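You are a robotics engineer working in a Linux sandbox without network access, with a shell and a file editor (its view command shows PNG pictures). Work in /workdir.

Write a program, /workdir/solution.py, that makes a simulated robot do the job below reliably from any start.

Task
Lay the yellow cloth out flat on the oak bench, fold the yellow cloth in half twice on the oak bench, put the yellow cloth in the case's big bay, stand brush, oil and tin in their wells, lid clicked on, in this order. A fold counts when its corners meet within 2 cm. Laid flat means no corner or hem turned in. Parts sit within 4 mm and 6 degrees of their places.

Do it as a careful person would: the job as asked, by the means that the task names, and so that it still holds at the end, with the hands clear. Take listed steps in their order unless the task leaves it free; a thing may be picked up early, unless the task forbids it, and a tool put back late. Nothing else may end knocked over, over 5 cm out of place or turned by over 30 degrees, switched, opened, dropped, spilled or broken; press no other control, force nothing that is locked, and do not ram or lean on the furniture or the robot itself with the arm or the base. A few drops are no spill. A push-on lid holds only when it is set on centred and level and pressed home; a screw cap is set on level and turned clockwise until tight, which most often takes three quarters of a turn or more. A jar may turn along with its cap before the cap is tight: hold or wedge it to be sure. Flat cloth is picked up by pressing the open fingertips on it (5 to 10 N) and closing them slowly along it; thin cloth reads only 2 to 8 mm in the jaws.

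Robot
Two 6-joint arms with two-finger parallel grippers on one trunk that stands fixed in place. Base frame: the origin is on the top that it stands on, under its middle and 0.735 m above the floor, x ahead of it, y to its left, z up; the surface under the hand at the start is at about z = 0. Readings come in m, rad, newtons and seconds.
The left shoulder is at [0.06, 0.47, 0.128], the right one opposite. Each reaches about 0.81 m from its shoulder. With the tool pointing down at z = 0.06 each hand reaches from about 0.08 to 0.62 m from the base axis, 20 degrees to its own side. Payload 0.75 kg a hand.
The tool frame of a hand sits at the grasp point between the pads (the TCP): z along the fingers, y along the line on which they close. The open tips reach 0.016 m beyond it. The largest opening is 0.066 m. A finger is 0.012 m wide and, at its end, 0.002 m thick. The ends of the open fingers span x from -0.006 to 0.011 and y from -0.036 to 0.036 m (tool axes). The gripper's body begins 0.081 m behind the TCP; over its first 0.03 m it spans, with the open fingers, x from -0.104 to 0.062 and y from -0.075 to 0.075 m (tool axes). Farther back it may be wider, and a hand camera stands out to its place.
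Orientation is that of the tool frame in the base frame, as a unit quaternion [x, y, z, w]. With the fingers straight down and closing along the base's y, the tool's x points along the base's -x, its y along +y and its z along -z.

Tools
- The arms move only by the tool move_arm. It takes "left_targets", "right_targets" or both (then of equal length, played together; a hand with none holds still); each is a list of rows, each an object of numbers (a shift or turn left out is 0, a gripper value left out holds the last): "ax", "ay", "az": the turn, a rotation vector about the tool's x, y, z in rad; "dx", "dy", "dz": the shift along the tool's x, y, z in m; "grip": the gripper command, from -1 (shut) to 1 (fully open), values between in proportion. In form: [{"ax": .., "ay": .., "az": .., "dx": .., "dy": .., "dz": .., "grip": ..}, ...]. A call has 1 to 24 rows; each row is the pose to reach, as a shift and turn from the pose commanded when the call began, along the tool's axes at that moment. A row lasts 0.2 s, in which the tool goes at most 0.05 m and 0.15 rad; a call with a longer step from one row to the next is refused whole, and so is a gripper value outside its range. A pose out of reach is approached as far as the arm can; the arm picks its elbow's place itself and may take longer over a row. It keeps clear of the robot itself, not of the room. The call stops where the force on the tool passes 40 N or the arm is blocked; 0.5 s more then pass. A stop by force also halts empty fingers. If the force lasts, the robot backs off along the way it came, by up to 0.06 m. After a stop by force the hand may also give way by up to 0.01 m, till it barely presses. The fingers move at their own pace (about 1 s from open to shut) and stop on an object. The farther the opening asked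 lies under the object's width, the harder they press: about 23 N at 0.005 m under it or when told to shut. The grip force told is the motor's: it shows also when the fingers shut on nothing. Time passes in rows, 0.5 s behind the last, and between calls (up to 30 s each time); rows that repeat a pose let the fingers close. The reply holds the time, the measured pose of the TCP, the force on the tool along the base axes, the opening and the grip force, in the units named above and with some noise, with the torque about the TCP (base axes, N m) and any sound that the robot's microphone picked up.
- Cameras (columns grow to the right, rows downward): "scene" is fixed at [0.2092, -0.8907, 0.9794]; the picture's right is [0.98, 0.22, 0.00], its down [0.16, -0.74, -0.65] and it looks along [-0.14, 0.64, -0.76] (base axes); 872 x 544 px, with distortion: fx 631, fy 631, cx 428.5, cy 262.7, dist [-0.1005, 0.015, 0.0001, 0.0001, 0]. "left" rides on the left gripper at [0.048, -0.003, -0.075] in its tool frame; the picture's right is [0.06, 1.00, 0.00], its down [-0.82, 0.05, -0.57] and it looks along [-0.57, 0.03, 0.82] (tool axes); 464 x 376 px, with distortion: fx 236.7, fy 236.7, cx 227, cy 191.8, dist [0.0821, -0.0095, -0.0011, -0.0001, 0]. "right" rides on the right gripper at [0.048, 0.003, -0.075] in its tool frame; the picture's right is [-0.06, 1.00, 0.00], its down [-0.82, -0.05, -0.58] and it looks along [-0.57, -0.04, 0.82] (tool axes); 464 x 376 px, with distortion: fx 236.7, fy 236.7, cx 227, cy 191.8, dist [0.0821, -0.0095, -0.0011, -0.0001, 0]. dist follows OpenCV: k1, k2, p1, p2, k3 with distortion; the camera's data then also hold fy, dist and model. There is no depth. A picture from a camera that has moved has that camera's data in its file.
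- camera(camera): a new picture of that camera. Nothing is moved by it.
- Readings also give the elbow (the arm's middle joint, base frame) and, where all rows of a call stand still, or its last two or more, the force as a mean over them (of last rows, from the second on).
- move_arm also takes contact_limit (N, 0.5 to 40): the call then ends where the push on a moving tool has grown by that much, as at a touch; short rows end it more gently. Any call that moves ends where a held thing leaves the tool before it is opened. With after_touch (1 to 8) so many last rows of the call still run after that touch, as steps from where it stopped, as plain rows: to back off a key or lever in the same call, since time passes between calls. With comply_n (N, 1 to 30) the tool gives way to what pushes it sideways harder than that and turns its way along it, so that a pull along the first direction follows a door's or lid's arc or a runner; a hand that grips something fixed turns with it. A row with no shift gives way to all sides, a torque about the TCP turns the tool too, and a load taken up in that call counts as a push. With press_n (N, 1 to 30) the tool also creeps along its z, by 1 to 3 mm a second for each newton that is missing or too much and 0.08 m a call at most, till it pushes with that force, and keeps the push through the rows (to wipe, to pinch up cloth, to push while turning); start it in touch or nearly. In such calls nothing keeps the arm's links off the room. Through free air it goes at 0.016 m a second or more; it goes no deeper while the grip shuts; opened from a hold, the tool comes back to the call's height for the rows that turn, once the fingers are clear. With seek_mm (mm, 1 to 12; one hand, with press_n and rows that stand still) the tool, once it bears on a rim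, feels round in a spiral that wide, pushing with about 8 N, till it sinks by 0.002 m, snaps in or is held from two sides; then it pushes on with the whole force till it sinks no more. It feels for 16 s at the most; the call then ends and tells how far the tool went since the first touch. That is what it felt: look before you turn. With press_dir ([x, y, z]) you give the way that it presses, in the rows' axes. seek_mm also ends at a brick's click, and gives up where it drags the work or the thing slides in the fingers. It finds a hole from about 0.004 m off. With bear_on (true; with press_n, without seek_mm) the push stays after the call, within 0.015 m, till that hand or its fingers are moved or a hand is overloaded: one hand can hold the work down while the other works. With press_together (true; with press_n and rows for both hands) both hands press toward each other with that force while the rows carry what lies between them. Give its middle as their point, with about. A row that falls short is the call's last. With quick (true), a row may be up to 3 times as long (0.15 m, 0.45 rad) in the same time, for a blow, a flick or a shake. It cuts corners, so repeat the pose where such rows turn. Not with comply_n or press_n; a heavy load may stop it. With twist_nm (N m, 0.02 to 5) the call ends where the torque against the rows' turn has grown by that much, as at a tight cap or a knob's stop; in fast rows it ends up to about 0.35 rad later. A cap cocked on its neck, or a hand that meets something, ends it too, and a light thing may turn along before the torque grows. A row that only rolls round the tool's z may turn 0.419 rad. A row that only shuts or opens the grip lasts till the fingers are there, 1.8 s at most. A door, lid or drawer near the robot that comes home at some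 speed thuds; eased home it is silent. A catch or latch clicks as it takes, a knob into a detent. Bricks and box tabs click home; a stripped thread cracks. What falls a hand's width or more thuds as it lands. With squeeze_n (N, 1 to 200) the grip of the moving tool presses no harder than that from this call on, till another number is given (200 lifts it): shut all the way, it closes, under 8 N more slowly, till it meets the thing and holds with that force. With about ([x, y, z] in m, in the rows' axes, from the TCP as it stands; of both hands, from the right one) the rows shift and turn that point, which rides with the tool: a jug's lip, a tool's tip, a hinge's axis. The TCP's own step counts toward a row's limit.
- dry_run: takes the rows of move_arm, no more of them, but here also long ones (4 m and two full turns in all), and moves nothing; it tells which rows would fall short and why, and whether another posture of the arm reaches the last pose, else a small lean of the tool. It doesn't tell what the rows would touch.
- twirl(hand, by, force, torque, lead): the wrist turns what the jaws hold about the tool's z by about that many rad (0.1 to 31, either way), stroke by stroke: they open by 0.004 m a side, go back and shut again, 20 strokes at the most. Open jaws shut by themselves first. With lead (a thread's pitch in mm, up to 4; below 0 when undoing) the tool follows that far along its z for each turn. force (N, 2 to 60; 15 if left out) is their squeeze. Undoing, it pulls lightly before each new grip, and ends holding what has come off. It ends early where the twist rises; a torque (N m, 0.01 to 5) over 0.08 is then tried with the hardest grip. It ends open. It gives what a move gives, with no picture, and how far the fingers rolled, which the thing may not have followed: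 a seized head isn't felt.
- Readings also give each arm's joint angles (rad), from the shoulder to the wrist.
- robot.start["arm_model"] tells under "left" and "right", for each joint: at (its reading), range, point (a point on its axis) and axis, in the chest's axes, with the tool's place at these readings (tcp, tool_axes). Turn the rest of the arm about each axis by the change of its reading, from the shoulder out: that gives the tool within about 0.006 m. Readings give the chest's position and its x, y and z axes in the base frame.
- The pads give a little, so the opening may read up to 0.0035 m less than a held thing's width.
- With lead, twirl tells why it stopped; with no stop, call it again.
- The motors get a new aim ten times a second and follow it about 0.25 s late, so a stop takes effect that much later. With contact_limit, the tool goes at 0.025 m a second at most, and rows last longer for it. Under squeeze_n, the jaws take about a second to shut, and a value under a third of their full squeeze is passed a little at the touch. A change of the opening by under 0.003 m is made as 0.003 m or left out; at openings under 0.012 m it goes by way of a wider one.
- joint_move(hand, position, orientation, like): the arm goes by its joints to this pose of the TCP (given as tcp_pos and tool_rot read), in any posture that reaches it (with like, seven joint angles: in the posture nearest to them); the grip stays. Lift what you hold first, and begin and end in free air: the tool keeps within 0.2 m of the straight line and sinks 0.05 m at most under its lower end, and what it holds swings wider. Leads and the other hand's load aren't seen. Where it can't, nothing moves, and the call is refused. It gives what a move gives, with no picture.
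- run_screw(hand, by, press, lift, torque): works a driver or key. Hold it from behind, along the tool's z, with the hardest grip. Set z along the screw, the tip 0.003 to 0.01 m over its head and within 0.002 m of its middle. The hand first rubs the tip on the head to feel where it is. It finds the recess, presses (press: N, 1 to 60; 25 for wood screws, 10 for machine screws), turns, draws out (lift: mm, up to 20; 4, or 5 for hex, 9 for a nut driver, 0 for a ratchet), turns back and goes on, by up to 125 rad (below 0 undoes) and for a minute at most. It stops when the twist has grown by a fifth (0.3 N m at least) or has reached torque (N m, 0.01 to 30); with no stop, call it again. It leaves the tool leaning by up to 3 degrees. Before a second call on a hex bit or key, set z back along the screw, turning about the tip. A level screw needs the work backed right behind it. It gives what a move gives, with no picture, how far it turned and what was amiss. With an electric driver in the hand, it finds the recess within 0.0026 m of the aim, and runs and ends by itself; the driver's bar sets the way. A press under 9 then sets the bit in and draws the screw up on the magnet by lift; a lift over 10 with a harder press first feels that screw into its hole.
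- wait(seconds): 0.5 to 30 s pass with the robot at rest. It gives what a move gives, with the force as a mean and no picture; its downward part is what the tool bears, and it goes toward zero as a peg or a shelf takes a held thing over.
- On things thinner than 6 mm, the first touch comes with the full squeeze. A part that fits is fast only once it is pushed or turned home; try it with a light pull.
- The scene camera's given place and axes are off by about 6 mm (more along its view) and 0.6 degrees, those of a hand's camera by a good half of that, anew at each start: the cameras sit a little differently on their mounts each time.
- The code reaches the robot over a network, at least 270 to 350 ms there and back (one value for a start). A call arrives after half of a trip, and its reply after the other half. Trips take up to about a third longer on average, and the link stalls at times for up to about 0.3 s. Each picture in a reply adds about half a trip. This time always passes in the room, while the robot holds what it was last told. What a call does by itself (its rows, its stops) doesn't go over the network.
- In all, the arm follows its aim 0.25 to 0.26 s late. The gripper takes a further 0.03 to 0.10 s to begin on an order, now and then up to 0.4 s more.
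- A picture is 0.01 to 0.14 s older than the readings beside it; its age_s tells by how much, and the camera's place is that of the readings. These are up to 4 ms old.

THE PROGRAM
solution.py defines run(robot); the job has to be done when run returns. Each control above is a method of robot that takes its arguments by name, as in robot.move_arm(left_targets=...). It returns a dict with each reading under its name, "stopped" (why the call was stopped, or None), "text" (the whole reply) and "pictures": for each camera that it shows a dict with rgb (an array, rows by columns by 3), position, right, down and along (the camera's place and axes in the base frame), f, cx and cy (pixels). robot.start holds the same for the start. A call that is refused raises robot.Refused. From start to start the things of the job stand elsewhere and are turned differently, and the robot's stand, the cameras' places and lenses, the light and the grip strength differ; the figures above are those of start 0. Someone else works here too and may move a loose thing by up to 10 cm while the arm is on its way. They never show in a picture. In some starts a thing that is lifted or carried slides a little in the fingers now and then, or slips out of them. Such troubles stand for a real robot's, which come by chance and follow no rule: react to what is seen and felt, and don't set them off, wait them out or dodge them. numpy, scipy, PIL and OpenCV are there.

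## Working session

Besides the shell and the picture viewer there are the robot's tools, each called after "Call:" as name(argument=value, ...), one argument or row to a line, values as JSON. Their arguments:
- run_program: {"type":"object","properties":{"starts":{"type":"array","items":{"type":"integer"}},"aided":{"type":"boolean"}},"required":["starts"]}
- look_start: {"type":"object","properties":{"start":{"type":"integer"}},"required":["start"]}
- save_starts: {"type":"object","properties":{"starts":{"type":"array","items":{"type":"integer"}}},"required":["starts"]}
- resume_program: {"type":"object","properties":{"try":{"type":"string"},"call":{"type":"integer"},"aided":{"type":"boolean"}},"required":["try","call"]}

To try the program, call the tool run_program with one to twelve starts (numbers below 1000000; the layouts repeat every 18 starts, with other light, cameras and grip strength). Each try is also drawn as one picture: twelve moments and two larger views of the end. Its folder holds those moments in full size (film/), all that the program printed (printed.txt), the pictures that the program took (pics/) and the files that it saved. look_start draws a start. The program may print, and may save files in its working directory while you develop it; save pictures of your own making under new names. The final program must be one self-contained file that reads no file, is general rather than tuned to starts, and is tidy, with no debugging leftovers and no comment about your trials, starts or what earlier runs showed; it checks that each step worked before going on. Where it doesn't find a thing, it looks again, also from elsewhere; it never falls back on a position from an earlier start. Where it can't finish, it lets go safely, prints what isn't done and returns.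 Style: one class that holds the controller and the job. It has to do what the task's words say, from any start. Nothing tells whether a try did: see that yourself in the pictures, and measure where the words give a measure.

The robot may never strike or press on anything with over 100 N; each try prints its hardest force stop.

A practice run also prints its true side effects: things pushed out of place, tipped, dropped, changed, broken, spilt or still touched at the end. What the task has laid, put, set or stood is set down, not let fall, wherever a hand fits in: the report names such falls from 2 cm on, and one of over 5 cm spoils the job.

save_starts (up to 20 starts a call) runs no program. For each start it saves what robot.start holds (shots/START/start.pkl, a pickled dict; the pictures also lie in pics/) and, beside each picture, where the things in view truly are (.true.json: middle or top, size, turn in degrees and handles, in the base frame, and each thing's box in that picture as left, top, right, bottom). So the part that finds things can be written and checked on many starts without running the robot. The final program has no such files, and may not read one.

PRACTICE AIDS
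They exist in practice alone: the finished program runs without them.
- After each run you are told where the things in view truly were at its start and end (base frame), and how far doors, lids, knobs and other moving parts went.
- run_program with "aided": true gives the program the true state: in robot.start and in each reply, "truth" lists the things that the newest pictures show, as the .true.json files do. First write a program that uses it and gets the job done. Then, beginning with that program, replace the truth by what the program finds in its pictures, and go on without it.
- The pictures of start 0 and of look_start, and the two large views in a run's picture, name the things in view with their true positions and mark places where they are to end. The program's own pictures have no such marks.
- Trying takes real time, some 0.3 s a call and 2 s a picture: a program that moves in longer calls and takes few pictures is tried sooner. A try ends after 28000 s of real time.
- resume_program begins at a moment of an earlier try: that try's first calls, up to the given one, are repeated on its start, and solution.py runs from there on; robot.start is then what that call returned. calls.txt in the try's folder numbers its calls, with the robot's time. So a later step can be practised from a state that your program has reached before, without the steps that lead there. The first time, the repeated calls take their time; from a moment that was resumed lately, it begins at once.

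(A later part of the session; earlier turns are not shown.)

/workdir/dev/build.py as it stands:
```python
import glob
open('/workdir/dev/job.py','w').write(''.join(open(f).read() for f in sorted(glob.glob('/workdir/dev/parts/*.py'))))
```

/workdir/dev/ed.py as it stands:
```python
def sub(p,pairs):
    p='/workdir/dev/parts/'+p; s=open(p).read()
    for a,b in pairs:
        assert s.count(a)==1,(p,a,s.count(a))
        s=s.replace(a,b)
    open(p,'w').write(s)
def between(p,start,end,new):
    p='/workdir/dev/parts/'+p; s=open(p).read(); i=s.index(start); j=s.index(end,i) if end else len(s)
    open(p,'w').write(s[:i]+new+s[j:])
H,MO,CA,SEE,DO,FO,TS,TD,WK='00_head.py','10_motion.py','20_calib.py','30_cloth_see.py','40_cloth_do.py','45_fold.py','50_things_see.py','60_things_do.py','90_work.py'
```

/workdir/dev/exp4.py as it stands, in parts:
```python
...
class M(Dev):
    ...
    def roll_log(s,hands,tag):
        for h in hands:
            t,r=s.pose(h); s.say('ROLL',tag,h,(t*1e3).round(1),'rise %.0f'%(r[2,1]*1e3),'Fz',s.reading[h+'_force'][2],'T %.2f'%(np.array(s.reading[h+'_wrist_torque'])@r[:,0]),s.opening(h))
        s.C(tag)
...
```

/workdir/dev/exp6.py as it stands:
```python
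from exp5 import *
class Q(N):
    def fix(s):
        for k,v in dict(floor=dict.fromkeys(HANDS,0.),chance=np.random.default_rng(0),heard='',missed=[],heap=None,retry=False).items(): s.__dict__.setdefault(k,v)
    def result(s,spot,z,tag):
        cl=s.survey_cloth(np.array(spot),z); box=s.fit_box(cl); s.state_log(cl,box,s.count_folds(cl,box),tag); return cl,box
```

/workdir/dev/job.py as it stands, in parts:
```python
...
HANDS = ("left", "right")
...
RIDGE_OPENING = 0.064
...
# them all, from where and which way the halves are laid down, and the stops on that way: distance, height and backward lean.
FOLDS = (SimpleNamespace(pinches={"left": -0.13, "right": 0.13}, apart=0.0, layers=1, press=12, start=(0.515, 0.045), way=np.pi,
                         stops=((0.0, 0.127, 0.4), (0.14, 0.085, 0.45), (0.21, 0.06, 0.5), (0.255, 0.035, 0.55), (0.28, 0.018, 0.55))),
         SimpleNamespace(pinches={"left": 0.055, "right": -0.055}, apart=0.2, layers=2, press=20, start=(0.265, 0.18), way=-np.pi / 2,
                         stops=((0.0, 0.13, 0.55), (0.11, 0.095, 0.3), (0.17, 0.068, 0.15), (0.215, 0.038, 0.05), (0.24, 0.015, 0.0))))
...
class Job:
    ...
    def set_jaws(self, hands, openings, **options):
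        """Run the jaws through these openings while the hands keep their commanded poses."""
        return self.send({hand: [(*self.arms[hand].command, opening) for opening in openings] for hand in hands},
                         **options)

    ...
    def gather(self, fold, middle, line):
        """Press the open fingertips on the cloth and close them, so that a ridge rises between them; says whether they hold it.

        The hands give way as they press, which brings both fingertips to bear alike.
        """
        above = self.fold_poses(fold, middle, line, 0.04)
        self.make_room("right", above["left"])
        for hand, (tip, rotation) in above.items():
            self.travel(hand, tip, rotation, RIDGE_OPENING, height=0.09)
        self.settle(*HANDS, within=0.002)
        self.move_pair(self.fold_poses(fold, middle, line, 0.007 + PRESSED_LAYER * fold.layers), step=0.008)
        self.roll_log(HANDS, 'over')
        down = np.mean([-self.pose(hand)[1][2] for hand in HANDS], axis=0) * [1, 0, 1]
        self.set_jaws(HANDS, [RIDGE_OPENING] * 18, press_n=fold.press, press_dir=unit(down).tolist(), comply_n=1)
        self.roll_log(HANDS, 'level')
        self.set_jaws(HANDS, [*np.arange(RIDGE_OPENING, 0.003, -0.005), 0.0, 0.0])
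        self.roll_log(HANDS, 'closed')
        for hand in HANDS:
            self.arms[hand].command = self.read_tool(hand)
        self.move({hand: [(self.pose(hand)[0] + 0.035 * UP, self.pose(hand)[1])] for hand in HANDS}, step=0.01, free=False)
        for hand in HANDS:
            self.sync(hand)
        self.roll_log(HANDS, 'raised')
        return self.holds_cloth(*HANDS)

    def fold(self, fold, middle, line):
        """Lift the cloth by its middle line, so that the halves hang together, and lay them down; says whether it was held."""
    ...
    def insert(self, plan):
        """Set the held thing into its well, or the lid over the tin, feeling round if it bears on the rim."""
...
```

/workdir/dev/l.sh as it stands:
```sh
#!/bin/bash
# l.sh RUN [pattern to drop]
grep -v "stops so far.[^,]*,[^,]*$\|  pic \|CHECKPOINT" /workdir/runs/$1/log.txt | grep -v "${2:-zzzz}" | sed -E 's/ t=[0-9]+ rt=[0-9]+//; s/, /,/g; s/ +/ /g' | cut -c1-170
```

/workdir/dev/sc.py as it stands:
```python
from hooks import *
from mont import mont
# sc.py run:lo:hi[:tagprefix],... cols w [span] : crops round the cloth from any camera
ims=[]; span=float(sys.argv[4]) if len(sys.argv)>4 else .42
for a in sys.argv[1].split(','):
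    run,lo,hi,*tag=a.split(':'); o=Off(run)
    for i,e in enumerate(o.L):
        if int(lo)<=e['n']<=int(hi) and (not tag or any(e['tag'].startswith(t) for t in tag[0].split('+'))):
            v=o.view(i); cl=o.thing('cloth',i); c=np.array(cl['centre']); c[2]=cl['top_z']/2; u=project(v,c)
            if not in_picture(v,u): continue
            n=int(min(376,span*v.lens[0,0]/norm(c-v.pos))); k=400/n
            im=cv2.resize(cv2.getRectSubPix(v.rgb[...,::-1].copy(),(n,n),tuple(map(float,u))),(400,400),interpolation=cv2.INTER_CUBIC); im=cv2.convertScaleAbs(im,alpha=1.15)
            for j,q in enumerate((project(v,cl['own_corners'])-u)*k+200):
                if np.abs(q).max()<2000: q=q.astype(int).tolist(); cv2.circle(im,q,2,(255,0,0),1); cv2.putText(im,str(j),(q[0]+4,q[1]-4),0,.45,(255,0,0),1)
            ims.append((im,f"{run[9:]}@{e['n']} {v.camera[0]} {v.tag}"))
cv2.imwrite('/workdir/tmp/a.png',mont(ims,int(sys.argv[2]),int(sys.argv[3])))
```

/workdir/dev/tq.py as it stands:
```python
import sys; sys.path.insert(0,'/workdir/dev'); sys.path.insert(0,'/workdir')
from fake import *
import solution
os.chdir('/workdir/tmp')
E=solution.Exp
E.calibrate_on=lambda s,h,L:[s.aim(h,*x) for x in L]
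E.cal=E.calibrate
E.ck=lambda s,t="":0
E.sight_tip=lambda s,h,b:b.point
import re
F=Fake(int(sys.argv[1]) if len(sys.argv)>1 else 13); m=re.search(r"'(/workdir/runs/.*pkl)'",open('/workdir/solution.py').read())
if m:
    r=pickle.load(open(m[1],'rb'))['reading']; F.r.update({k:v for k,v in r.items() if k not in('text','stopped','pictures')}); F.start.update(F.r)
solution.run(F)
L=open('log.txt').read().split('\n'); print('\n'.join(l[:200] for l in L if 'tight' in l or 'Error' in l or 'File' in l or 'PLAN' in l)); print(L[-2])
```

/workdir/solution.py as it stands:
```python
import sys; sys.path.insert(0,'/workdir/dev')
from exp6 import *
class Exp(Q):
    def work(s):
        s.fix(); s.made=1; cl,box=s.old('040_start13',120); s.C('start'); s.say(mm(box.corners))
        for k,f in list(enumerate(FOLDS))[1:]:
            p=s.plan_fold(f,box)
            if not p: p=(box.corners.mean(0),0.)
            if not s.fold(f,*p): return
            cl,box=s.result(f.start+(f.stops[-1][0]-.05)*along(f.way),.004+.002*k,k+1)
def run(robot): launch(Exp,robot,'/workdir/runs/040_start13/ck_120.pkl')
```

Call:
resume_program(
  try="040_start13",
  call=120,
  aided=true,
)

```text
start 13: the program ran to its end; ended at 292 s after 14 calls; force stops 0; side effects: none; picture: runs/062_start13/film.png
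truly, at the start (base frame, m): yellow cloth middle [0.238, 0.033, 0.016], its own corners [[0.206, 0.069, 0.001], [0.161, -0.026, 0.001], [0.299, -0.038, 0.001], [0.265, 0.174, 0.002]], 30% lying open; oak bench top [0.225, 0.035, 0.0], turned -90.0 degrees; small wax tin middle [-0.005, 0.255, 0.013], turned 74.0 degrees; small oil bottle middle [0.24, 0.317, 0.04], turned -78.0 degrees; round polish brush middle [0.412, 0.261, 0.032], turned -137.0 degrees; small wax tin lid middle [0.277, 0.457, 0.006], turned 69.0 degrees; small carton of corners middle [0.59, -0.481, 0.025], turned -86.0 degrees; small carton of zip pulls middle [0.59, -0.403, 0.029], turned -90.0 degrees; small carton of sliders middle [0.59, -0.325, 0.033], turned -93.0 degrees; care case middle [0.24, -0.29, 0.016], turned -90.0 degrees; small carton of toggles middle [0.59, 0.331, 0.025], turned -85.0 degrees; small carton of clasps middle [0.59, 0.409, 0.029], turned -93.0 degrees
truly, at the end (base frame, m): yellow cloth middle [0.273, 0.089, 0.003], its own corners [[0.345, -0.054, 0.001], [0.352, -0.039, 0.005], [0.335, 0.233, 0.002], [0.344, 0.226, 0.001]], 44% lying open; oak bench top [0.225, 0.035, 0.0], turned -90.0 degrees; case's big bay top [0.287, -0.29, 0.005], turned -90.0 degrees; small wax tin middle [-0.005, 0.255, 0.013], turned 74.0 degrees; small oil bottle middle [0.24, 0.317, 0.04], turned -78.0 degrees; round polish brush middle [0.412, 0.261, 0.032], turned -137.0 degrees; small wax tin lid middle [0.277, 0.457, 0.006], turned 69.0 degrees; small carton of toggles middle [0.59, 0.331, 0.025], turned -85.0 degrees; care case middle [0.24, -0.29, 0.016], turned -90.0 degrees; small carton of clasps middle [0.59, 0.409, 0.029], turned -93.0 degrees
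```

```bash
cd /workdir/dev; ./l.sh 062_start13 "CLOTH survey\|CLOTH over"; python3 sc.py 062_start13:0:999:hang+look 4 360
```

```text
[120] CLOTH start [[350,-64,1],[354,-50,6],[319,250,8],[330,246,1]] 0.5 0.017
[120] [[168,238],[215,-72],[354,-57],[324,265]]
[120] PLAN [0.2653 0.0937] 0.12268786439548784 True 0.020812930518755244 [np.float64(1.0101170570817878e-18),np.float64(-6.760868398630264e-17)]
[126] ROLL over left [320. 100.3 9.2] rise -5 Fz 3.6 T -0.24 0.0657
[126] ROLL over right [211.6 87.3 9.4] rise -1 Fz 2.1 T -0.18 0.0638
[127] ROLL level left [321.8 97.4 4.9] rise -0 Fz 22.3 T -0.02 0.0624
[127] ROLL level right [214.9 93.7 8.1] rise -8 Fz 25.5 T -0.40 0.0638
[127] CLOTH level [[347,-65,1],[352,-51,6],[329,247,3],[338,241,1]] 0.49 0.017
[128] ! ['stopped in row 7 (left hand): the held thing left the tool; the commanded pose is now the measured one']
[128] ROLL closed left [321.4 97.1 5.3] rise -2 Fz 5.4 T -0.18 0.0337
[128] ROLL closed right [218.8 93.5 8. ] rise -16 Fz 5.7 T -0.28 0.035
[128] CLOTH closed [[345,-53,1],[352,-38,5],[335,232,3],[343,225,1]] 0.43 0.024
[131] ROLL raised left [322.5 95.9 43.7] rise -10 Fz 3.0 T -0.16 0.0342
[131] ROLL raised right [219.6 93.4 50.1] rise -19 Fz 4.1 T -0.19 0.0336
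[131] CLOTH raised [[345,-54,1],[352,-39,5],[335,233,3],[344,226,1]] 0.44 0.024
[134] ENDTraceback (most recent call last):
  File "/workdir/dev/sc.py", line 16, in <module>
    cv2.imwrite('/workdir/tmp/a.png',mont(ims,int(sys.argv[2]),int(sys.argv[3])))
                                     ~~~~^^^^^^^^^^^^^^^^^^^^^^^^^^^^^^^^^^^^^^^
  File "/workdir/dev/mont.py", line 10, in mont
    return np.vstack([np.hstack(out[i:i+cols]) for i in range(0,len(out),cols)])
           ~~~~~~~~~^^^^^^^^^^^^^^^^^^^^^^^^^^^^^^^^^^^^^^^^^^^^^^^^^^^^^^^^^^^^
    return _nx.concatenate(arrs, 0, dtype=dtype, casting=casting)
           ~~~~~~~~~~~~~~~^^^^^^^^^^^^^^^^^^^^^^^^^^^^^^^^^^^^^^^
ValueError: need at least one array to concatenate
```

View /workdir/tmp/a.png

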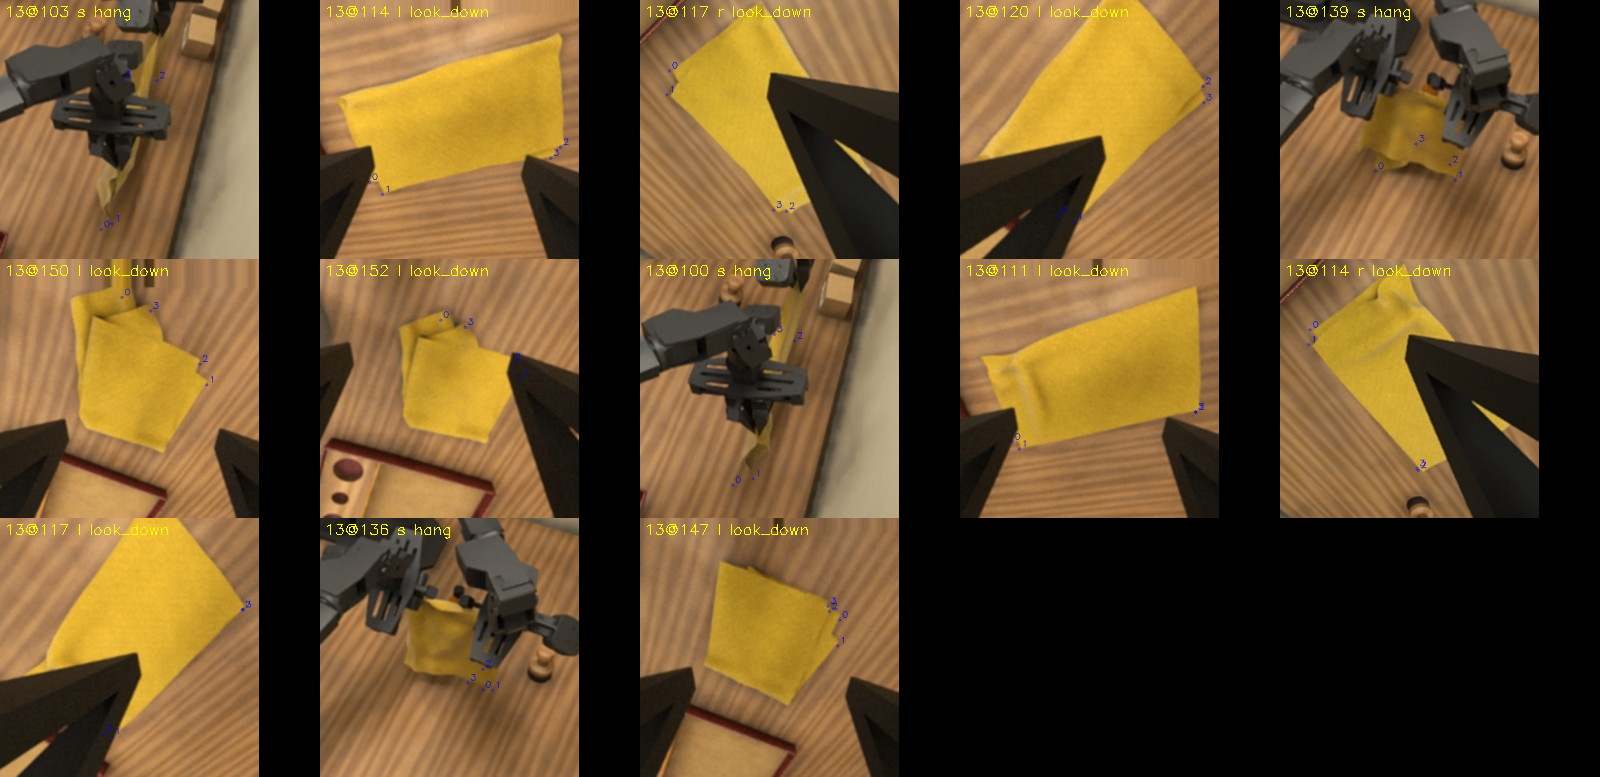

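```bash
cd /workdir/runs; tail -n 14 062_start13/calls.txt | cut -c1-200; grep -h "held thing" 05[3-9]_start13/log.txt | cut -c1-90; grep -c "held thing" 052_start*/log.txt
```

```text
121 262.1 s move_arm
122 266.5 s move_arm
123 270.6 s move_arm
124 271.8 s move_arm
125 272.9 s move_arm
126 274.6 s move_arm
127 279.1 s move_arm
128 282.3 s move_arm
129 284.1 s move_arm
130 285.2 s joint_move
131 286.6 s joint_move
132 287.9 s move_arm
133 289.4 s move_arm
134 292.0 s move_arm
[155 t=355 rt=473]    ! ['stopped in row 14 (left hand): the held thing left the tool; the
[128 t=286 rt=96]    ! ['stopped in row 4 (left hand): the held thing left the tool; the c
[130 t=286 rt=90]    ! ['stopped in row 5 (left hand): the held thing left the tool; the c
[119 t=283 rt=289]    ! ['stopped in row 5 (left hand): the held thing left the tool; the 
052_start1/log.txt:0
052_start11/log.txt:0
052_start12/log.txt:0
052_start13/log.txt:0
052_start14/log.txt:0
052_start2/log.txt:1
052_start3/log.txt:0
052_start4/log.txt:0
052_start5/log.txt:0
052_start6/log.txt:0
```

```bash
cd /workdir/dev; cat > /tmp/e1.py <<'EOF'
import sys; sys.path.insert(0,'/workdir/dev')
from ed import *
sub(FO,[("""        self.set_jaws(HANDS, [*np.arange(RIDGE_OPENING, 0.003, -0.005), 0.0, 0.0])
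        self.roll_log(HANDS, 'closed')
""","""        for _ in range(2):
            self.set_jaws(HANDS, [0.0])
            self.roll_log(HANDS, 'closed')
""")])
EOF
python3 /tmp/e1.py; python3 build.py; python3 tq.py 13
```

```text
[120 t=258 rt=1] PLAN [0.2653 0.0937] 0.12268786439548784 True 0.020812930518755244 [np.float64(1.0101170570817878e-18), np.float64(-6.760868398630264e-17)]
[159 t=319 rt=4] END
```

Call:
resume_program(
  try="040_start13",
  call=120,
  aided=true,
)

```text
start 13: the program ran to its end; ended at 327 s after 28 calls; force stops 0; side effects: none; picture: runs/063_start13/film.png
truly, at the start (base frame, m): yellow cloth middle [0.238, 0.033, 0.016], its own corners [[0.206, 0.069, 0.001], [0.161, -0.026, 0.001], [0.299, -0.038, 0.001], [0.265, 0.174, 0.002]], 30% lying open; oak bench top [0.225, 0.035, 0.0], turned -90.0 degrees; small wax tin middle [-0.005, 0.255, 0.013], turned 74.0 degrees; small oil bottle middle [0.24, 0.317, 0.04], turned -78.0 degrees; round polish brush middle [0.412, 0.261, 0.032], turned -137.0 degrees; small wax tin lid middle [0.277, 0.457, 0.006], turned 69.0 degrees; small carton of corners middle [0.59, -0.481, 0.025], turned -86.0 degrees; small carton of zip pulls middle [0.59, -0.403, 0.029], turned -90.0 degrees; small carton of sliders middle [0.59, -0.325, 0.033], turned -93.0 degrees; care case middle [0.24, -0.29, 0.016], turned -90.0 degrees; small carton of toggles middle [0.59, 0.331, 0.025], turned -85.0 degrees; small carton of clasps middle [0.59, 0.409, 0.029], turned -93.0 degrees
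truly, at the end (base frame, m): yellow cloth middle [0.268, -0.014, 0.006], its own corners [[0.345, 0.068, 0.001], [0.348, 0.04, 0.001], [0.346, 0.042, 0.004], [0.325, 0.07, 0.002]], 27% lying open; oak bench top [0.225, 0.035, 0.0], turned -90.0 degrees; case's big bay top [0.287, -0.29, 0.005], turned -90.0 degrees; small wax tin middle [-0.005, 0.255, 0.013], turned 74.0 degrees; small oil bottle middle [0.24, 0.317, 0.04], turned -78.0 degrees; round polish brush middle [0.412, 0.261, 0.032], turned -137.0 degrees; small wax tin lid middle [0.277, 0.457, 0.006], turned 69.0 degrees; small carton of corners middle [0.59, -0.481, 0.025], turned -86.0 degrees; small carton of zip pulls middle [0.59, -0.403, 0.029], turned -90.0 degrees; small carton of sliders middle [0.59, -0.325, 0.033], turned -93.0 degrees; care case middle [0.24, -0.29, 0.016], turned -90.0 degrees
```

```bash
cd /workdir/dev; ./l.sh 063_start13 "CLOTH survey\|CLOTH over\|ROLL over"; rm ../tmp/a.png; python3 sc.py 063_start13:0:999:hang+look 4 360
```

```text
[120] CLOTH start [[350,-64,1],[354,-50,6],[319,250,8],[330,246,1]] 0.5 0.017
[120] [[168,238],[215,-72],[354,-57],[324,265]]
[120] PLAN [0.2653 0.0937] 0.12268786439548784 True 0.020812930518755244 [np.float64(1.0101170570817878e-18),np.float64(-6.760868398630264e-17)]
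[128] ROLL level left [321.8 95.3 4.8] rise 2 Fz 21.1 T 0.31 0.0623
[128] ROLL level right [215.8 96. 8.1] rise -8 Fz 26.9 T -0.13 0.0637
[128] CLOTH level [[346,-66,1],[351,-52,6],[330,247,3],[338,241,1]] 0.49 0.017
[129] ROLL closed left [321.8 92.5 4.9] rise -4 Fz 18.3 T 0.18 0.0034
[129] ROLL closed right [218.5 97.1 8.1] rise -16 Fz 22.7 T 0.04 0.0046
[129] CLOTH closed [[341,-50,1],[351,-32,4],[351,207,3],[344,218,1]] 0.41 0.023
[130] ROLL closed left [321.8 92.5 4.8] rise -4 Fz 18.1 T 0.16 0.0034
[130] ROLL closed right [218.5 97.1 8.1] rise -16 Fz 23.1 T 0.04 0.0046
[130] CLOTH closed [[341,-50,1],[351,-32,4],[351,207,3],[344,218,1]] 0.41 0.023
[133] ROLL raised left [319. 97.7 18.3] rise 33 Fz 3.0 T -0.12 0.0031
[133] ROLL raised right [218.3 91.4 19.6] rise 31 Fz 2.1 T 0.02 0.0029
[133] CLOTH raised [[348,-44,1],[356,-25,4],[341,211,3],[333,222,1]] 0.41 0.036
[134] CLOTH up [[346,99,22],[341,65,46],[343,124,53],[322,104,20]] 0.09 0.183
[134] GAPS up [(0,1,41),(0,2,39),(0,3,24),(1,2,59),(1,3,50),(2,3,43)]
[136] CLOTH hang [[344,166,27],[347,153,51],[348,195,65],[323,176,30]] 0.08 0.187
[136] GAPS hang [(0,1,27),(0,2,47),(0,3,23),(1,2,44),(1,3,39),(2,3,47)]
[138] CLOTH lay [[345,178,1],[350,157,10],[355,212,27],[333,199,1]] 0.11 0.146
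[139] CLOTH lay [[340,154,1],[342,126,1],[348,126,3],[329,157,2]] 0.16 0.11
[140] CLOTH lay [[339,115,1],[341,87,1],[348,87,5],[328,118,1]] 0.2 0.085
[141] CLOTH lay [[345,83,1],[347,56,1],[353,56,3],[334,86,2]] 0.22 0.054
[142] CLOTH lay [[346,67,1],[348,40,1],[351,40,3],[330,70,2]] 0.23 0.032
[142] ROLL down left [318.6 -59.9 16.4] rise -134 Fz 1.9 T -0.26 0.0032
[142] ROLL down right [209.1 -58.5 18.2] rise -7 Fz -0.4 T -0.16 0.0031
[142] CLOTH down [[346,67,1],[348,40,1],[351,40,3],[330,70,2]] 0.23 0.032
[143] CLOTH folded [[345,68,1],[348,40,1],[346,42,4],[325,70,2]] 0.27 0.022
[143] GAPS folded [(0,1,28),(0,2,26),(0,3,20),(1,2,4),(1,3,37),(2,3,35)]
[148] GAPS survey [(0,1,28),(0,2,26),(0,3,20),(1,2,4),(1,3,37),(2,3,35)]
[148] STATE seen 2 made 2 area 0.0254 open 0.27 ([157,169,160,158],11,[5,4,8,14],[1.9,1.8,2.1,2.0])
[148] END
```

View /workdir/tmp/a.png

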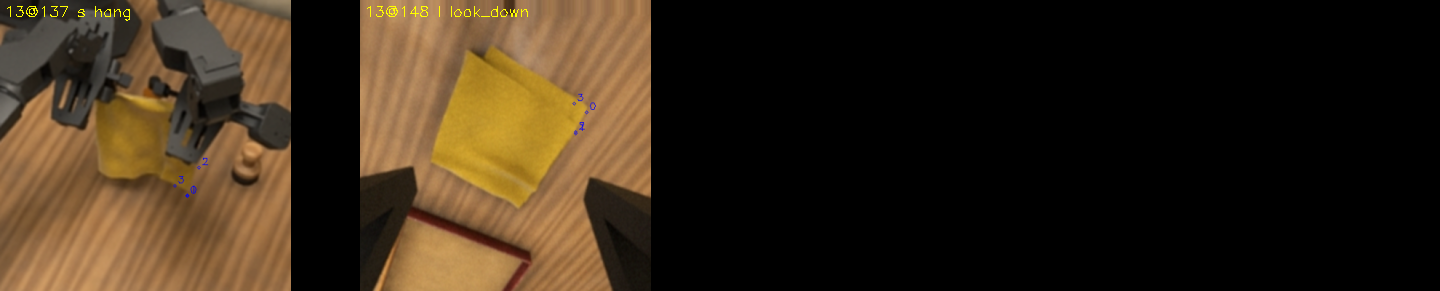

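```bash
cd /workdir/dev; for k in 1 2 3 4 5 6 11 12 13 14; do echo "== $k"; ./l.sh 052_start$k | grep -A0 "CLOTH folded\|CLOTH bay" | cut -c1-100; done; cat parts_052/45_fold.py | sed -n 1,100p; grep -n "FOLD" parts_052/00_head.py
```

```text
== 1
== 2
[368] CLOTH folded [[351,248,9],[336,261,1],[346,-47,1],[320,-50,17]] 0.52 0.019
== 3
[179] CLOTH folded [[347,12,12],[307,307,7],[328,308,4],[348,8,15]] 0.51 0.016
--
[212] CLOTH folded [[335,-13,13],[322,4,1],[342,-6,6],[334,-18,11]] 0.27 0.02
== 4
[448] CLOTH folded [[345,252,1],[355,-60,1],[346,-51,8],[342,241,2]] 0.5 0.018
== 5
== 6
[512] CLOTH folded [[338,287,5],[331,272,4],[340,-15,18],[346,-18,1]] 0.47 0.03
--
[546] CLOTH folded [[345,62,2],[310,57,3],[338,55,17],[328,43,3]] 0.26 0.017
== 11
== 12
[269] CLOTH folded [[315,285,5],[321,280,1],[347,-22,9],[342,-15,8]] 0.49 0.016
--
[304] CLOTH folded [[342,37,1],[306,85,12],[313,78,2],[296,72,7]] 0.29 0.021
--
[321] CLOTH bay [[369,-235,6],[325,-191,34],[352,-200,6],[329,-205,10]] 0.29 0.037
== 13
[255] CLOTH folded [[320,275,1],[331,-27,1],[336,-22,8],[319,281,4]] 0.5 0.016
--
[291] CLOTH folded [[348,33,10],[305,29,2],[319,63,9],[328,62,6]] 0.28 0.029
--
[502] CLOTH folded [[349,-45,13],[331,251,11],[352,258,1],[349,-45,2]] 0.5 0.014
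--
[539] CLOTH folded [[318,49,17],[320,31,1],[342,44,4],[304,38,3]] 0.26 0.02
== 14
[177] CLOTH folded [[327,273,1],[334,-32,7],[331,-20,8],[325,280,7]] 0.48 0.019
    # ------------------------------------------------------------------ folding

    def plan_first_fold(self, box):
        """How the hands take the two far corners of the flat cloth, or None."""
        ends = [box.tips[np.argmax(box.tips @ [1, side])] for side in (1, -1)]
        inward = heading(ends[0] - ends[1]) + np.pi / 2
        plans = [(0.8 * (left + right), self.plan_bites([cloth_tip(ends[0], inward + np.pi / 4 + left),
                                                         cloth_tip(ends[1], inward - np.pi / 4 - right)], (1, -1)))
                 for left, right in product((0.0, 0.25, 0.5), repeat=2)]
        return min((plan for plan in plans if plan[1]), key=lambda plan: plan[0] + plan[1].cost, default=(0, None))[1]

    def plan_second_fold(self, box):
        """How the hands take the right end of the folded strip, at its open corners and at its fold; or None."""
        far, near = (np.argmax(box.tips @ way) for way in ([1, -1], [-1, -1]))
        inward = heading(box.corners[far] - box.corners[near]) + np.pi / 2
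        plans = [(0.8 * (left + right), self.plan_bites([cloth_tip(box.tips[far], inward + 0.65 + left, layers=2),
                                                         cloth_tip(box.tips[near], inward - 0.7 + right, layers=2)], (1, -1)))
                 for left, right in product((0.0, 0.2), (0.0, 0.25))]
        return min((plan for plan in plans if plan[1]), key=lambda plan: plan[0] + plan[1].cost, default=(0, None))[1]

    def corner_ahead(self, view, side, line, z):
        """The left (`side` 1) or right (-1) corner of the cloth that lies on the bench beyond x = `line`, or None."""
        cloth = self.map_cloth([view], z)
        if cloth is None or (cloth.outline[:, 0] > line).sum() < 30:
            return None
        reach = np.where(cloth.outline[:, 0] > line, cloth.outline @ [1.0, side], -np.inf)
        corner = cloth.outline[reach.argmax()]
        around = project(view, edge_ring(at(corner, z), 0.006, 12)[0])
        seen = in_picture(view, around).all() and sample(view.robot, around).max() < 0.5
        angle = tip_angles(cloth.outline, 14)[reach.argmax()]
        self.note("corner", view.camera, side, corner, seen, angle)
        return corner if seen and angle < 2.5 else None

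    def lay_lower_half(self, fold, yaws):
        """Draw the hanging cloth backwards over the bench; returns its trailing corners if they lie well."""
        looking = {"left": -fold.looking, "right": fold.looking}
        stages = [(0.37, 0.34, 0.0), (0.32, 0.3, 0.0), (0.25, 0.27, 0.0), (0.18, 0.25, 0.3), (0.09, 0.205, 0.7),
                  (0.0, 0.15, 1.0), (0.035, 0.14, 1.0)]
        self.move_pair(*[self.pair(np.add(fold.back, [x, 0.0]), fold.span, z,
                                   {hand: yaws[hand] + share * (looking[hand] - yaws[hand]) for hand in HANDS},
                                   lean=np.array([0.2 * share, 0.0])) for x, z, share in stages], step=0.02)
        self.call("wait", seconds=0.5)
        views = [self.look(hand) for hand in HANDS]
        self.gaps('half')
        sighted = [[self.corner_ahead(view, side, fold.back[0] + 0.1, LAYER * fold.layers) for view in views[::side]]
                   for side in (1, -1)]
        for left, right in product(*sighted):
            if left is not None and right is not None and abs(norm(left - right) - fold.width) < 0.025:
                return np.array([left, right])
        return None

    def took_all(self, bites):
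        """Raise the pinched edge to see that no layer stays on the bench; if one does, put the edge back."""
        left, right = bites.left, bites.right
        middle, yaws = (left.grip + right.grip) / 2, {"left": left.yaw, "right": right.yaw}
        span, angle = norm(left.grip - right.grip), heading(left.grip - right.grip)
        inward = along(angle + np.pi / 2)
        self.move_pair(self.pair(middle + 0.025 * inward, span, 0.06, yaws, angle), step=0.015)
        self.C("raised")
        if self.holds_cloth(*HANDS) and not self.left_behind("left", left) and not self.left_behind("right", right):
            return True
        self.move_pair(*[self.pair(middle, span, z, yaws, angle) for z in (0.03, 0.012)], step=0.015)
        self.let_go_flat(left.layers, -inward, CORNER_SPOTS)
        return False

    def fold(self, fold, bites):
        """Hang the cloth from an edge, lay its lower half down backwards and its upper half forwards onto it.

        Returns the corners beneath, which the held ones were put on, or None.
        """
        if not self.take(bites):
            return None
        if fold.layers > 1 and not self.took_all(bites):
            return None
        swing = wrap(np.pi / 2 - heading(bites.left.grip - bites.right.grip))
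        yaws = {"left": bites.left.yaw + swing, "right": bites.right.yaw + swing}
        self.hang(bites, np.add(fold.back, [0.3, 0.0]), fold.span, yaws)
        self.gaps('hang')
        for tries_left in (2, 1, 0):
            corners = self.lay_lower_half(fold, yaws)
            if corners is not None or not tries_left or not self.holds_cloth(*HANDS):
                break
            self.move_pair(*[self.pair(np.add(fold.back, [x, 0.0]), fold.span, z, yaws) for x, z in ((0.12, 0.28), (0.25, 0.35))])
        if corners is None or not self.holds_cloth(*HANDS):
            self.move_pair(self.pair(np.add(fold.back, [0.0, 0.0]), fold.span, 0.012, yaws), step=0.02)
            self.let_go(*HANDS)
            return None
        angle = heading(corners[0] - corners[1])
        forward = along(angle - np.pi / 2)
        start = np.add(fold.back, [0.035, 0.0])
        target = corners[0] - fold.inset[0] * forward - (fold.inset[1] + fold.span / 2) * along(angle)
        turned = {hand: yaw + angle - np.pi / 2 for hand, yaw in yaws.items()}
        self.move_pair(*[self.pair(start + share * (target - start), fold.span, z, turned,
                                   np.pi / 2 + min(1, 2 * share) * (angle - np.pi / 2))
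                         for share, z in ((0.35, 0.125), (0.6, 0.1), (0.82, 0.06), (0.96, 0.03))], step=0.02)
        self.move_pair(self.pair(target, fold.span, 0.008 + 2 * LAYER * fold.layers, turned, angle), step=0.01)
        self.gaps('down'); self.st('left'); self.st('right')
        held = self.holds_cloth(*HANDS)
        self.let_go_flat(2 * fold.layers, forward, CORNER_SPOTS)
        self.gaps('folded')
79:FOLDS = (SimpleNamespace(layers=1, span=0.278, back=(0.145, 0.11), width=0.305, looking=1.35, inset=(0.025, 0.006)),
```

```bash
cd /workdir/dev; for r in 056 057; do ./l.sh ${r}_start13 "CLOTH survey\|CLOTH over\|ROLL over\|GAPS\|   !" | cut -c1-120 | tail -n 22; done; cat ../runs/057_start13/solution.py
```

```text
[128] ROLL -0.01 tip [273.8 94.6 4.8] rise of +y finger mrad -34.4 x -11.9 F [-1.9,3.8,18.3] T [0.67,0.13,-0.03]
[129] ROLL 0 tip [273.7 94.7 4.7] rise of +y finger mrad -30.5 x -12.0 F [-2.0,4.5,20.4] T [0.64,0.15,-0.01]
[130] ROLL 0.01 tip [273.9 94.7 4.3] rise of +y finger mrad -20.6 x -14.2 F [-4.5,7.7,19.7] T [0.48,0.08,0.03]
[131] ROLL 0.02 tip [274.3 94.5 4.1] rise of +y finger mrad -14.7 x -16.4 F [-2.2,5.2,22.7] T [0.61,0.17,0.03]
[132] ROLL 0.03 tip [274.2 94.7 4. ] rise of +y finger mrad -8.7 x -16.6 F [-4.7,7.5,20.7] T [0.46,0.12,-0.01]
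[133] ROLL 0.04 tip [274.4 94.4 3.8] rise of +y finger mrad -0.8 x -16.8 F [-5.5,10.9,21.3] T [-0.51,0.09,-0.07]
[134] ROLL 0.05 tip [274. 94.2 3.9] rise of +y finger mrad 3.2 x -14.9 F [-5.9,11.8,22.5] T [-0.76,0.07,-0.1]
[135] ROLL 0.06 tip [274.4 93.9 4. ] rise of +y finger mrad 7.1 x -23.0 F [-6.2,12.6,23.1] T [-0.9,0.05,-0.11]
[136] ROLL best tip [275.3 92.1 3.8] rise of +y finger mrad -0.8 x -20.9 F [-2.3,4.4,17.8] T [-0.55,-0.09,-0.01]
[136] CLOTH pressed [[350,-65,1],[355,-52,6],[320,248,8],[330,244,1]] 0.5 0.017
[137] ROLL closed tip [274.7 90.8 3.8] rise of +y finger mrad -7.0 x -18.8 F [-0.8,1.0,18.4] T [-0.12,0.12,0.02]
[137] left [0.2747 0.0908 0.0038] off [-0.5 -3.8 -5.2] F [-0.8,1.0,18.4] open 0.0022 33.2
[137] CLOTH closed [[350,-47,1],[361,-22,4],[326,224,8],[332,225,1]] 0.44 0.037
[138] left [0.2733 0.097 0.0041] off [ -1.9 2.4 -15.9] F [5.4,-9.7,0.6] open 0.0022 32.9
[139] CLOTH z0.06 [[345,-27,1],[357,0,4],[331,221,3],[336,220,1]] 0.41 0.064
[141] CLOTH z0.11 [[346,17,1],[359,47,2],[344,156,2],[347,153,1]] 0.25 0.119
[143] CLOTH z0.16 [[338,50,11],[348,31,37],[348,63,22],[336,52,13]] 0.08 0.173
[145] CLOTH lay [[331,58,9],[347,77,15],[344,107,5],[315,80,5]] 0.17 0.107
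[147] CLOTH lay [[336,116,15],[349,137,7],[342,132,1],[309,121,13]] 0.25 0.038
[149] CLOTH rel [[336,116,15],[349,142,4],[342,131,1],[310,121,14]] 0.27 0.024
[153] STATE seen 2 made 2 area 0.0256 open 0.27 ([160,164,165,157],12,[4,13,13,2],[1.9,2.0,2.1,2.0])
[153] END
[120] CLOTH start [[350,-64,1],[354,-50,6],[319,250,8],[330,246,1]] 0.5 0.017
[124] ROLL free [289.5 95.2 8.2] rise -3.0 F [1.9,-2.0,3.8] T 0.19 0.0633 [-97,-84,219,214]
[125] ROLL pressed [289.1 95.6 4.3] rise -23.5 F [-1.7,1.0,23.1] T 0.9 0.0631 [-97,-83,219,214]
[126] ROLL comply [288.9 96.3 4.1] rise -20.0 F [6.2,-9.1,24.3] T 0.93 0.0622 [-97,-83,219,214]
[127] ROLL comply [286.8 99.6 3.9] rise -8.1 F [6.8,-11.4,22.9] T 0.52 0.0619 [-95,-81,220,214]
[128] ROLL closing [283.9 106.4 3.6] rise -4.2 F [4.3,-6.2,22.8] T -0.28 0.0483 [-78,-64,219,213]
[129] ROLL closing [280. 115.3 3.6] rise -2.6 F [6.7,-11.7,22.5] T 0.09 0.0307 [-57,-43,220,213]
[130] ROLL closing [276.3 122.1 4.2] rise -0.5 F [-2.5,3.8,-0.2] T -0.21 0.0139 [-46,-32,221,214]
[131] ROLL closing [277.9 118.4 4. ] rise -61.2 F [6.1,-10.6,21.2] T 0.2 0.0024 [-47,-30,217,217]
[132] left [0.2844 0.1051 0.0117] off [ -5.8 9. -13.3] F [-5.9,7.8,-0.7] open 0.0022 33.1
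[133] CLOTH z0.06 [[348,-23,1],[353,-5,4],[337,213,3],[339,216,1]] 0.39 0.07
[135] CLOTH z0.11 [[352,14,1],[357,35,1],[351,133,2],[353,135,1]] 0.24 0.122
[137] CLOTH z0.16 [[348,14,15],[356,0,37],[359,32,27],[349,13,16]] 0.08 0.173
[139] CLOTH lay [[347,74,1],[350,86,8],[352,97,1],[349,80,2]] 0.1 0.142
[141] CLOTH lay [[348,100,3],[351,117,8],[354,115,1],[350,104,3]] 0.18 0.093
[143] CLOTH lay [[348,111,3],[352,127,8],[353,126,1],[350,116,3]] 0.25 0.038
[145] CLOTH rel [[348,111,3],[352,131,7],[353,126,1],[350,116,4]] 0.27 0.025
[149] STATE seen 2 made 2 area 0.025 open 0.27 ([157,157,164,158],4,[3,8,10,3],[1.9,2.1,2.2,2.0])
[149] END
import sys; sys.path.insert(0,'/workdir/dev')
from exp6 import *
class Exp(Q):
    def work(s):
        s.fix(); cl,box=s.old('040_start13',120); s.C('start')
        mid=box.corners.mean(0); sides=np.roll(box.corners,-1,0)-box.corners; e=unit(sides[box.sides.argmax()]); e*=np.sign(e[1])
        h='left'; yaw=heading(e)-np.pi/2; R=hand_down(yaw); p=mid+.025*along(yaw)
        s.park('right'); s.watch(at(mid+.03*e,.04),tip=(.44,-.08,.13),hand='right')
        s.travel(h,at(p,.05),R,.064,height=.09)
        def show(tag):
            t,r=s.pose(h); T=s.T(); s.say('ROLL',tag,(t*1e3).round(1),'rise %.1f'%(r[2,1]*1e3),'F',s.reading[h+'_force'],'T',s.reading[h+'_wrist_torque'][0],s.opening(h),mm(T[:,:2]@e))
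        s.go(h,*[(at(p,z),R,.064) for z in (.035,.009)],step=.008); show('free')
        O=dict(press_n=20,bear_on=True)
        s.set_jaws([h],[.064]*7,press_dir=s.press_way(h),**O); show('pressed')
        for k in range(2): s.set_jaws([h],[.064]*6,press_dir=s.press_way(h),comply_n=1,**O); show('comply')
        W=np.linspace(.064,0,17)
        for k in range(4): s.set_jaws([h],list(W[4*k+1:4*k+5])+[W[4*k+4]]*(2 if k<3 else 5),press_dir=s.press_way(h),comply_n=1,**O); show('closing')
        s.sync(h) if 0 else 0
        s.go(h,*[(at(p,.025),R)]*3); s.st(h)
        for u,z in ((0,.06),(-.02,.11),(-.07,.16)):
            s.go(h,(at(p+u*e,z),R),step=.015); s.C(f'z{z}'); s.pic('right',f'z{z}')
        for part in (((-.05,.15),(.01,.13)),((.06,.11),(.1,.08)),((.13,.045),(.15,.014))):
            s.go(h,*[(at(p+u*e,z),R) for u,z in part],step=.012); s.C('lay'); s.pic('right','lay')
        s.go(h,*[(at(p+u*e,z),R,.016) for u,z in ((.15,.014),(.15,.014),(.165,.018),(.185,.025),(.19,.06))],step=.008); s.C('rel'); s.pic('right','rel')
        s.result(p+.1*e,.007,2)
def run(robot): launch(Exp,robot,'/workdir/runs/040_start13/ck_120.pkl')
```

```bash
cd /workdir/dev; cat > /tmp/e1.py <<'EOF'
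import sys; sys.path.insert(0,'/workdir/dev')
from ed import *
sub(FO,[("""        for _ in range(2):
            self.set_jaws(HANDS, [0.0])
            self.roll_log(HANDS, 'closed')
""","""        self.set_jaws(HANDS, [fold.jaws])
        self.roll_log(HANDS, 'closed')
""")])
sub(H,[("press=12,","press=12, jaws=0.0,"),("press=20,","press=20, jaws=0.009,")])
EOF
python3 /tmp/e1.py; python3 build.py; python3 tq.py 13; sed -i 's/\[-32\]//' l.sh
```

```text
[120 t=258 rt=1] PLAN [0.2653 0.0937] 0.12268786439548784 True 0.020812930518755244 [np.float64(1.0101170570817878e-18), np.float64(-6.760868398630264e-17)]
[158 t=318 rt=5] END
```

Call:
resume_program(
  try="040_start13",
  call=120,
  aided=true,
)

```text
start 13: the program ran to its end; ended at 325 s after 29 calls; force stops 0; side effects: none; picture: runs/064_start13/film.png
truly, at the start (base frame, m): yellow cloth middle [0.238, 0.033, 0.016], its own corners [[0.206, 0.069, 0.001], [0.161, -0.026, 0.001], [0.299, -0.038, 0.001], [0.265, 0.174, 0.002]], 30% lying open; oak bench top [0.225, 0.035, 0.0], turned -90.0 degrees; small wax tin middle [-0.005, 0.255, 0.013], turned 74.0 degrees; small oil bottle middle [0.24, 0.317, 0.04], turned -78.0 degrees; round polish brush middle [0.412, 0.261, 0.032], turned -137.0 degrees; small wax tin lid middle [0.277, 0.457, 0.006], turned 69.0 degrees; small carton of corners middle [0.59, -0.481, 0.025], turned -86.0 degrees; small carton of zip pulls middle [0.59, -0.403, 0.029], turned -90.0 degrees; small carton of sliders middle [0.59, -0.325, 0.033], turned -93.0 degrees; care case middle [0.24, -0.29, 0.016], turned -90.0 degrees; small carton of toggles middle [0.59, 0.331, 0.025], turned -85.0 degrees; small carton of clasps middle [0.59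, 0.409, 0.029], turned -93.0 degrees
truly, at the end (base frame, m): yellow cloth middle [0.284, 0.081, 0.014], its own corners [[0.375, 0.07, 0.001], [0.368, 0.083, 0.003], [0.357, 0.125, 0.008], [0.347, 0.139, 0.001]], 20% lying open; oak bench top [0.225, 0.035, 0.0], turned -90.0 degrees; case's big bay top [0.287, -0.29, 0.005], turned -90.0 degrees; small wax tin middle [-0.005, 0.255, 0.013], turned 74.0 degrees; small oil bottle middle [0.24, 0.317, 0.04], turned -78.0 degrees; round polish brush middle [0.412, 0.261, 0.032], turned -137.0 degrees; small wax tin lid middle [0.277, 0.457, 0.006], turned 69.0 degrees; small carton of corners middle [0.59, -0.481, 0.025], turned -86.0 degrees; small carton of zip pulls middle [0.59, -0.403, 0.029], turned -90.0 degrees; small carton of sliders middle [0.59, -0.325, 0.033], turned -93.0 degrees; care case middle [0.24, -0.29, 0.016], turned -90.0 degrees
```

```bash
cd /workdir/dev; ./l.sh 064_start13 "CLOTH survey\|CLOTH over\|ROLL over\|GAPS\|CLOTH lay\|PLAN"; rm ../tmp/a.png; python3 sc.py 064_start13:0:999:hang+look 4 360
```

```text
[120] CLOTH start [[350,-64,1],[354,-50,6],[319,250,8],[330,246,1]] 0.5 0.017
[120] [[168,238],[215,-72],[354,-57],[324,265]]
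[127] ROLL level left [321.5 97.1 4.9] rise -2 Fz 21.6 T -0.02 0.0626
[127] ROLL level right [214.8 93. 8. ] rise -8 Fz 20.3 T 0.18 0.0638
[127] CLOTH level [[348,-65,1],[352,-51,6],[330,247,3],[339,241,1]] 0.49 0.017
[128] ! ['stopped in row 1 (right hand): the held thing left the tool; the commanded pose is now the measured one']
[128] ROLL closed left [321.4 95.6 5.2] rise -6 Fz 4.9 T -0.21 0.0095
[128] ROLL closed right [217.8 93.7 8.2] rise -12 Fz 5.5 T -0.21 0.0122
[128] CLOTH closed [[345,-48,1],[354,-30,4],[344,213,3],[341,218,1]] 0.41 0.028
[129] ! ['stopped in row 1 (right hand): the held thing left the tool; the commanded pose is now the measured one']
[131] ROLL raised left [321.6 95.8 11.8] rise -6 Fz 2.3 T 0.02 0.0087
[131] ROLL raised right [217.9 92.7 13.3] rise -6 Fz 3.2 T 0.02 0.0083
[131] CLOTH raised [[348,-49,1],[357,-31,4],[340,217,3],[337,223,1]] 0.42 0.029
[132] CLOTH up [[375,70,1],[368,84,3],[362,122,11],[347,139,1]] 0.19 0.076
[135] CLOTH hang [[375,70,1],[368,83,3],[357,125,8],[347,139,1]] 0.2 0.05
[141] ROLL down left [319.8 -59.4 15.2] rise -128 Fz -0.9 T -0.02 0.0085
[141] ROLL down right [209.8 -59.3 17.7] rise -3 Fz 0.9 T -0.15 0.0083
[141] CLOTH down [[375,70,1],[368,83,3],[357,125,8],[347,139,1]] 0.2 0.05
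[142] CLOTH folded [[375,70,1],[368,83,3],[357,125,8],[347,139,1]] 0.2 0.05
[149] STATE seen None made 2 area 0.0181 open 0.2 ([144,200,97,131],17,[9,26,7,2],[3.2,2.1,1.8,1.7])
[149] END
```

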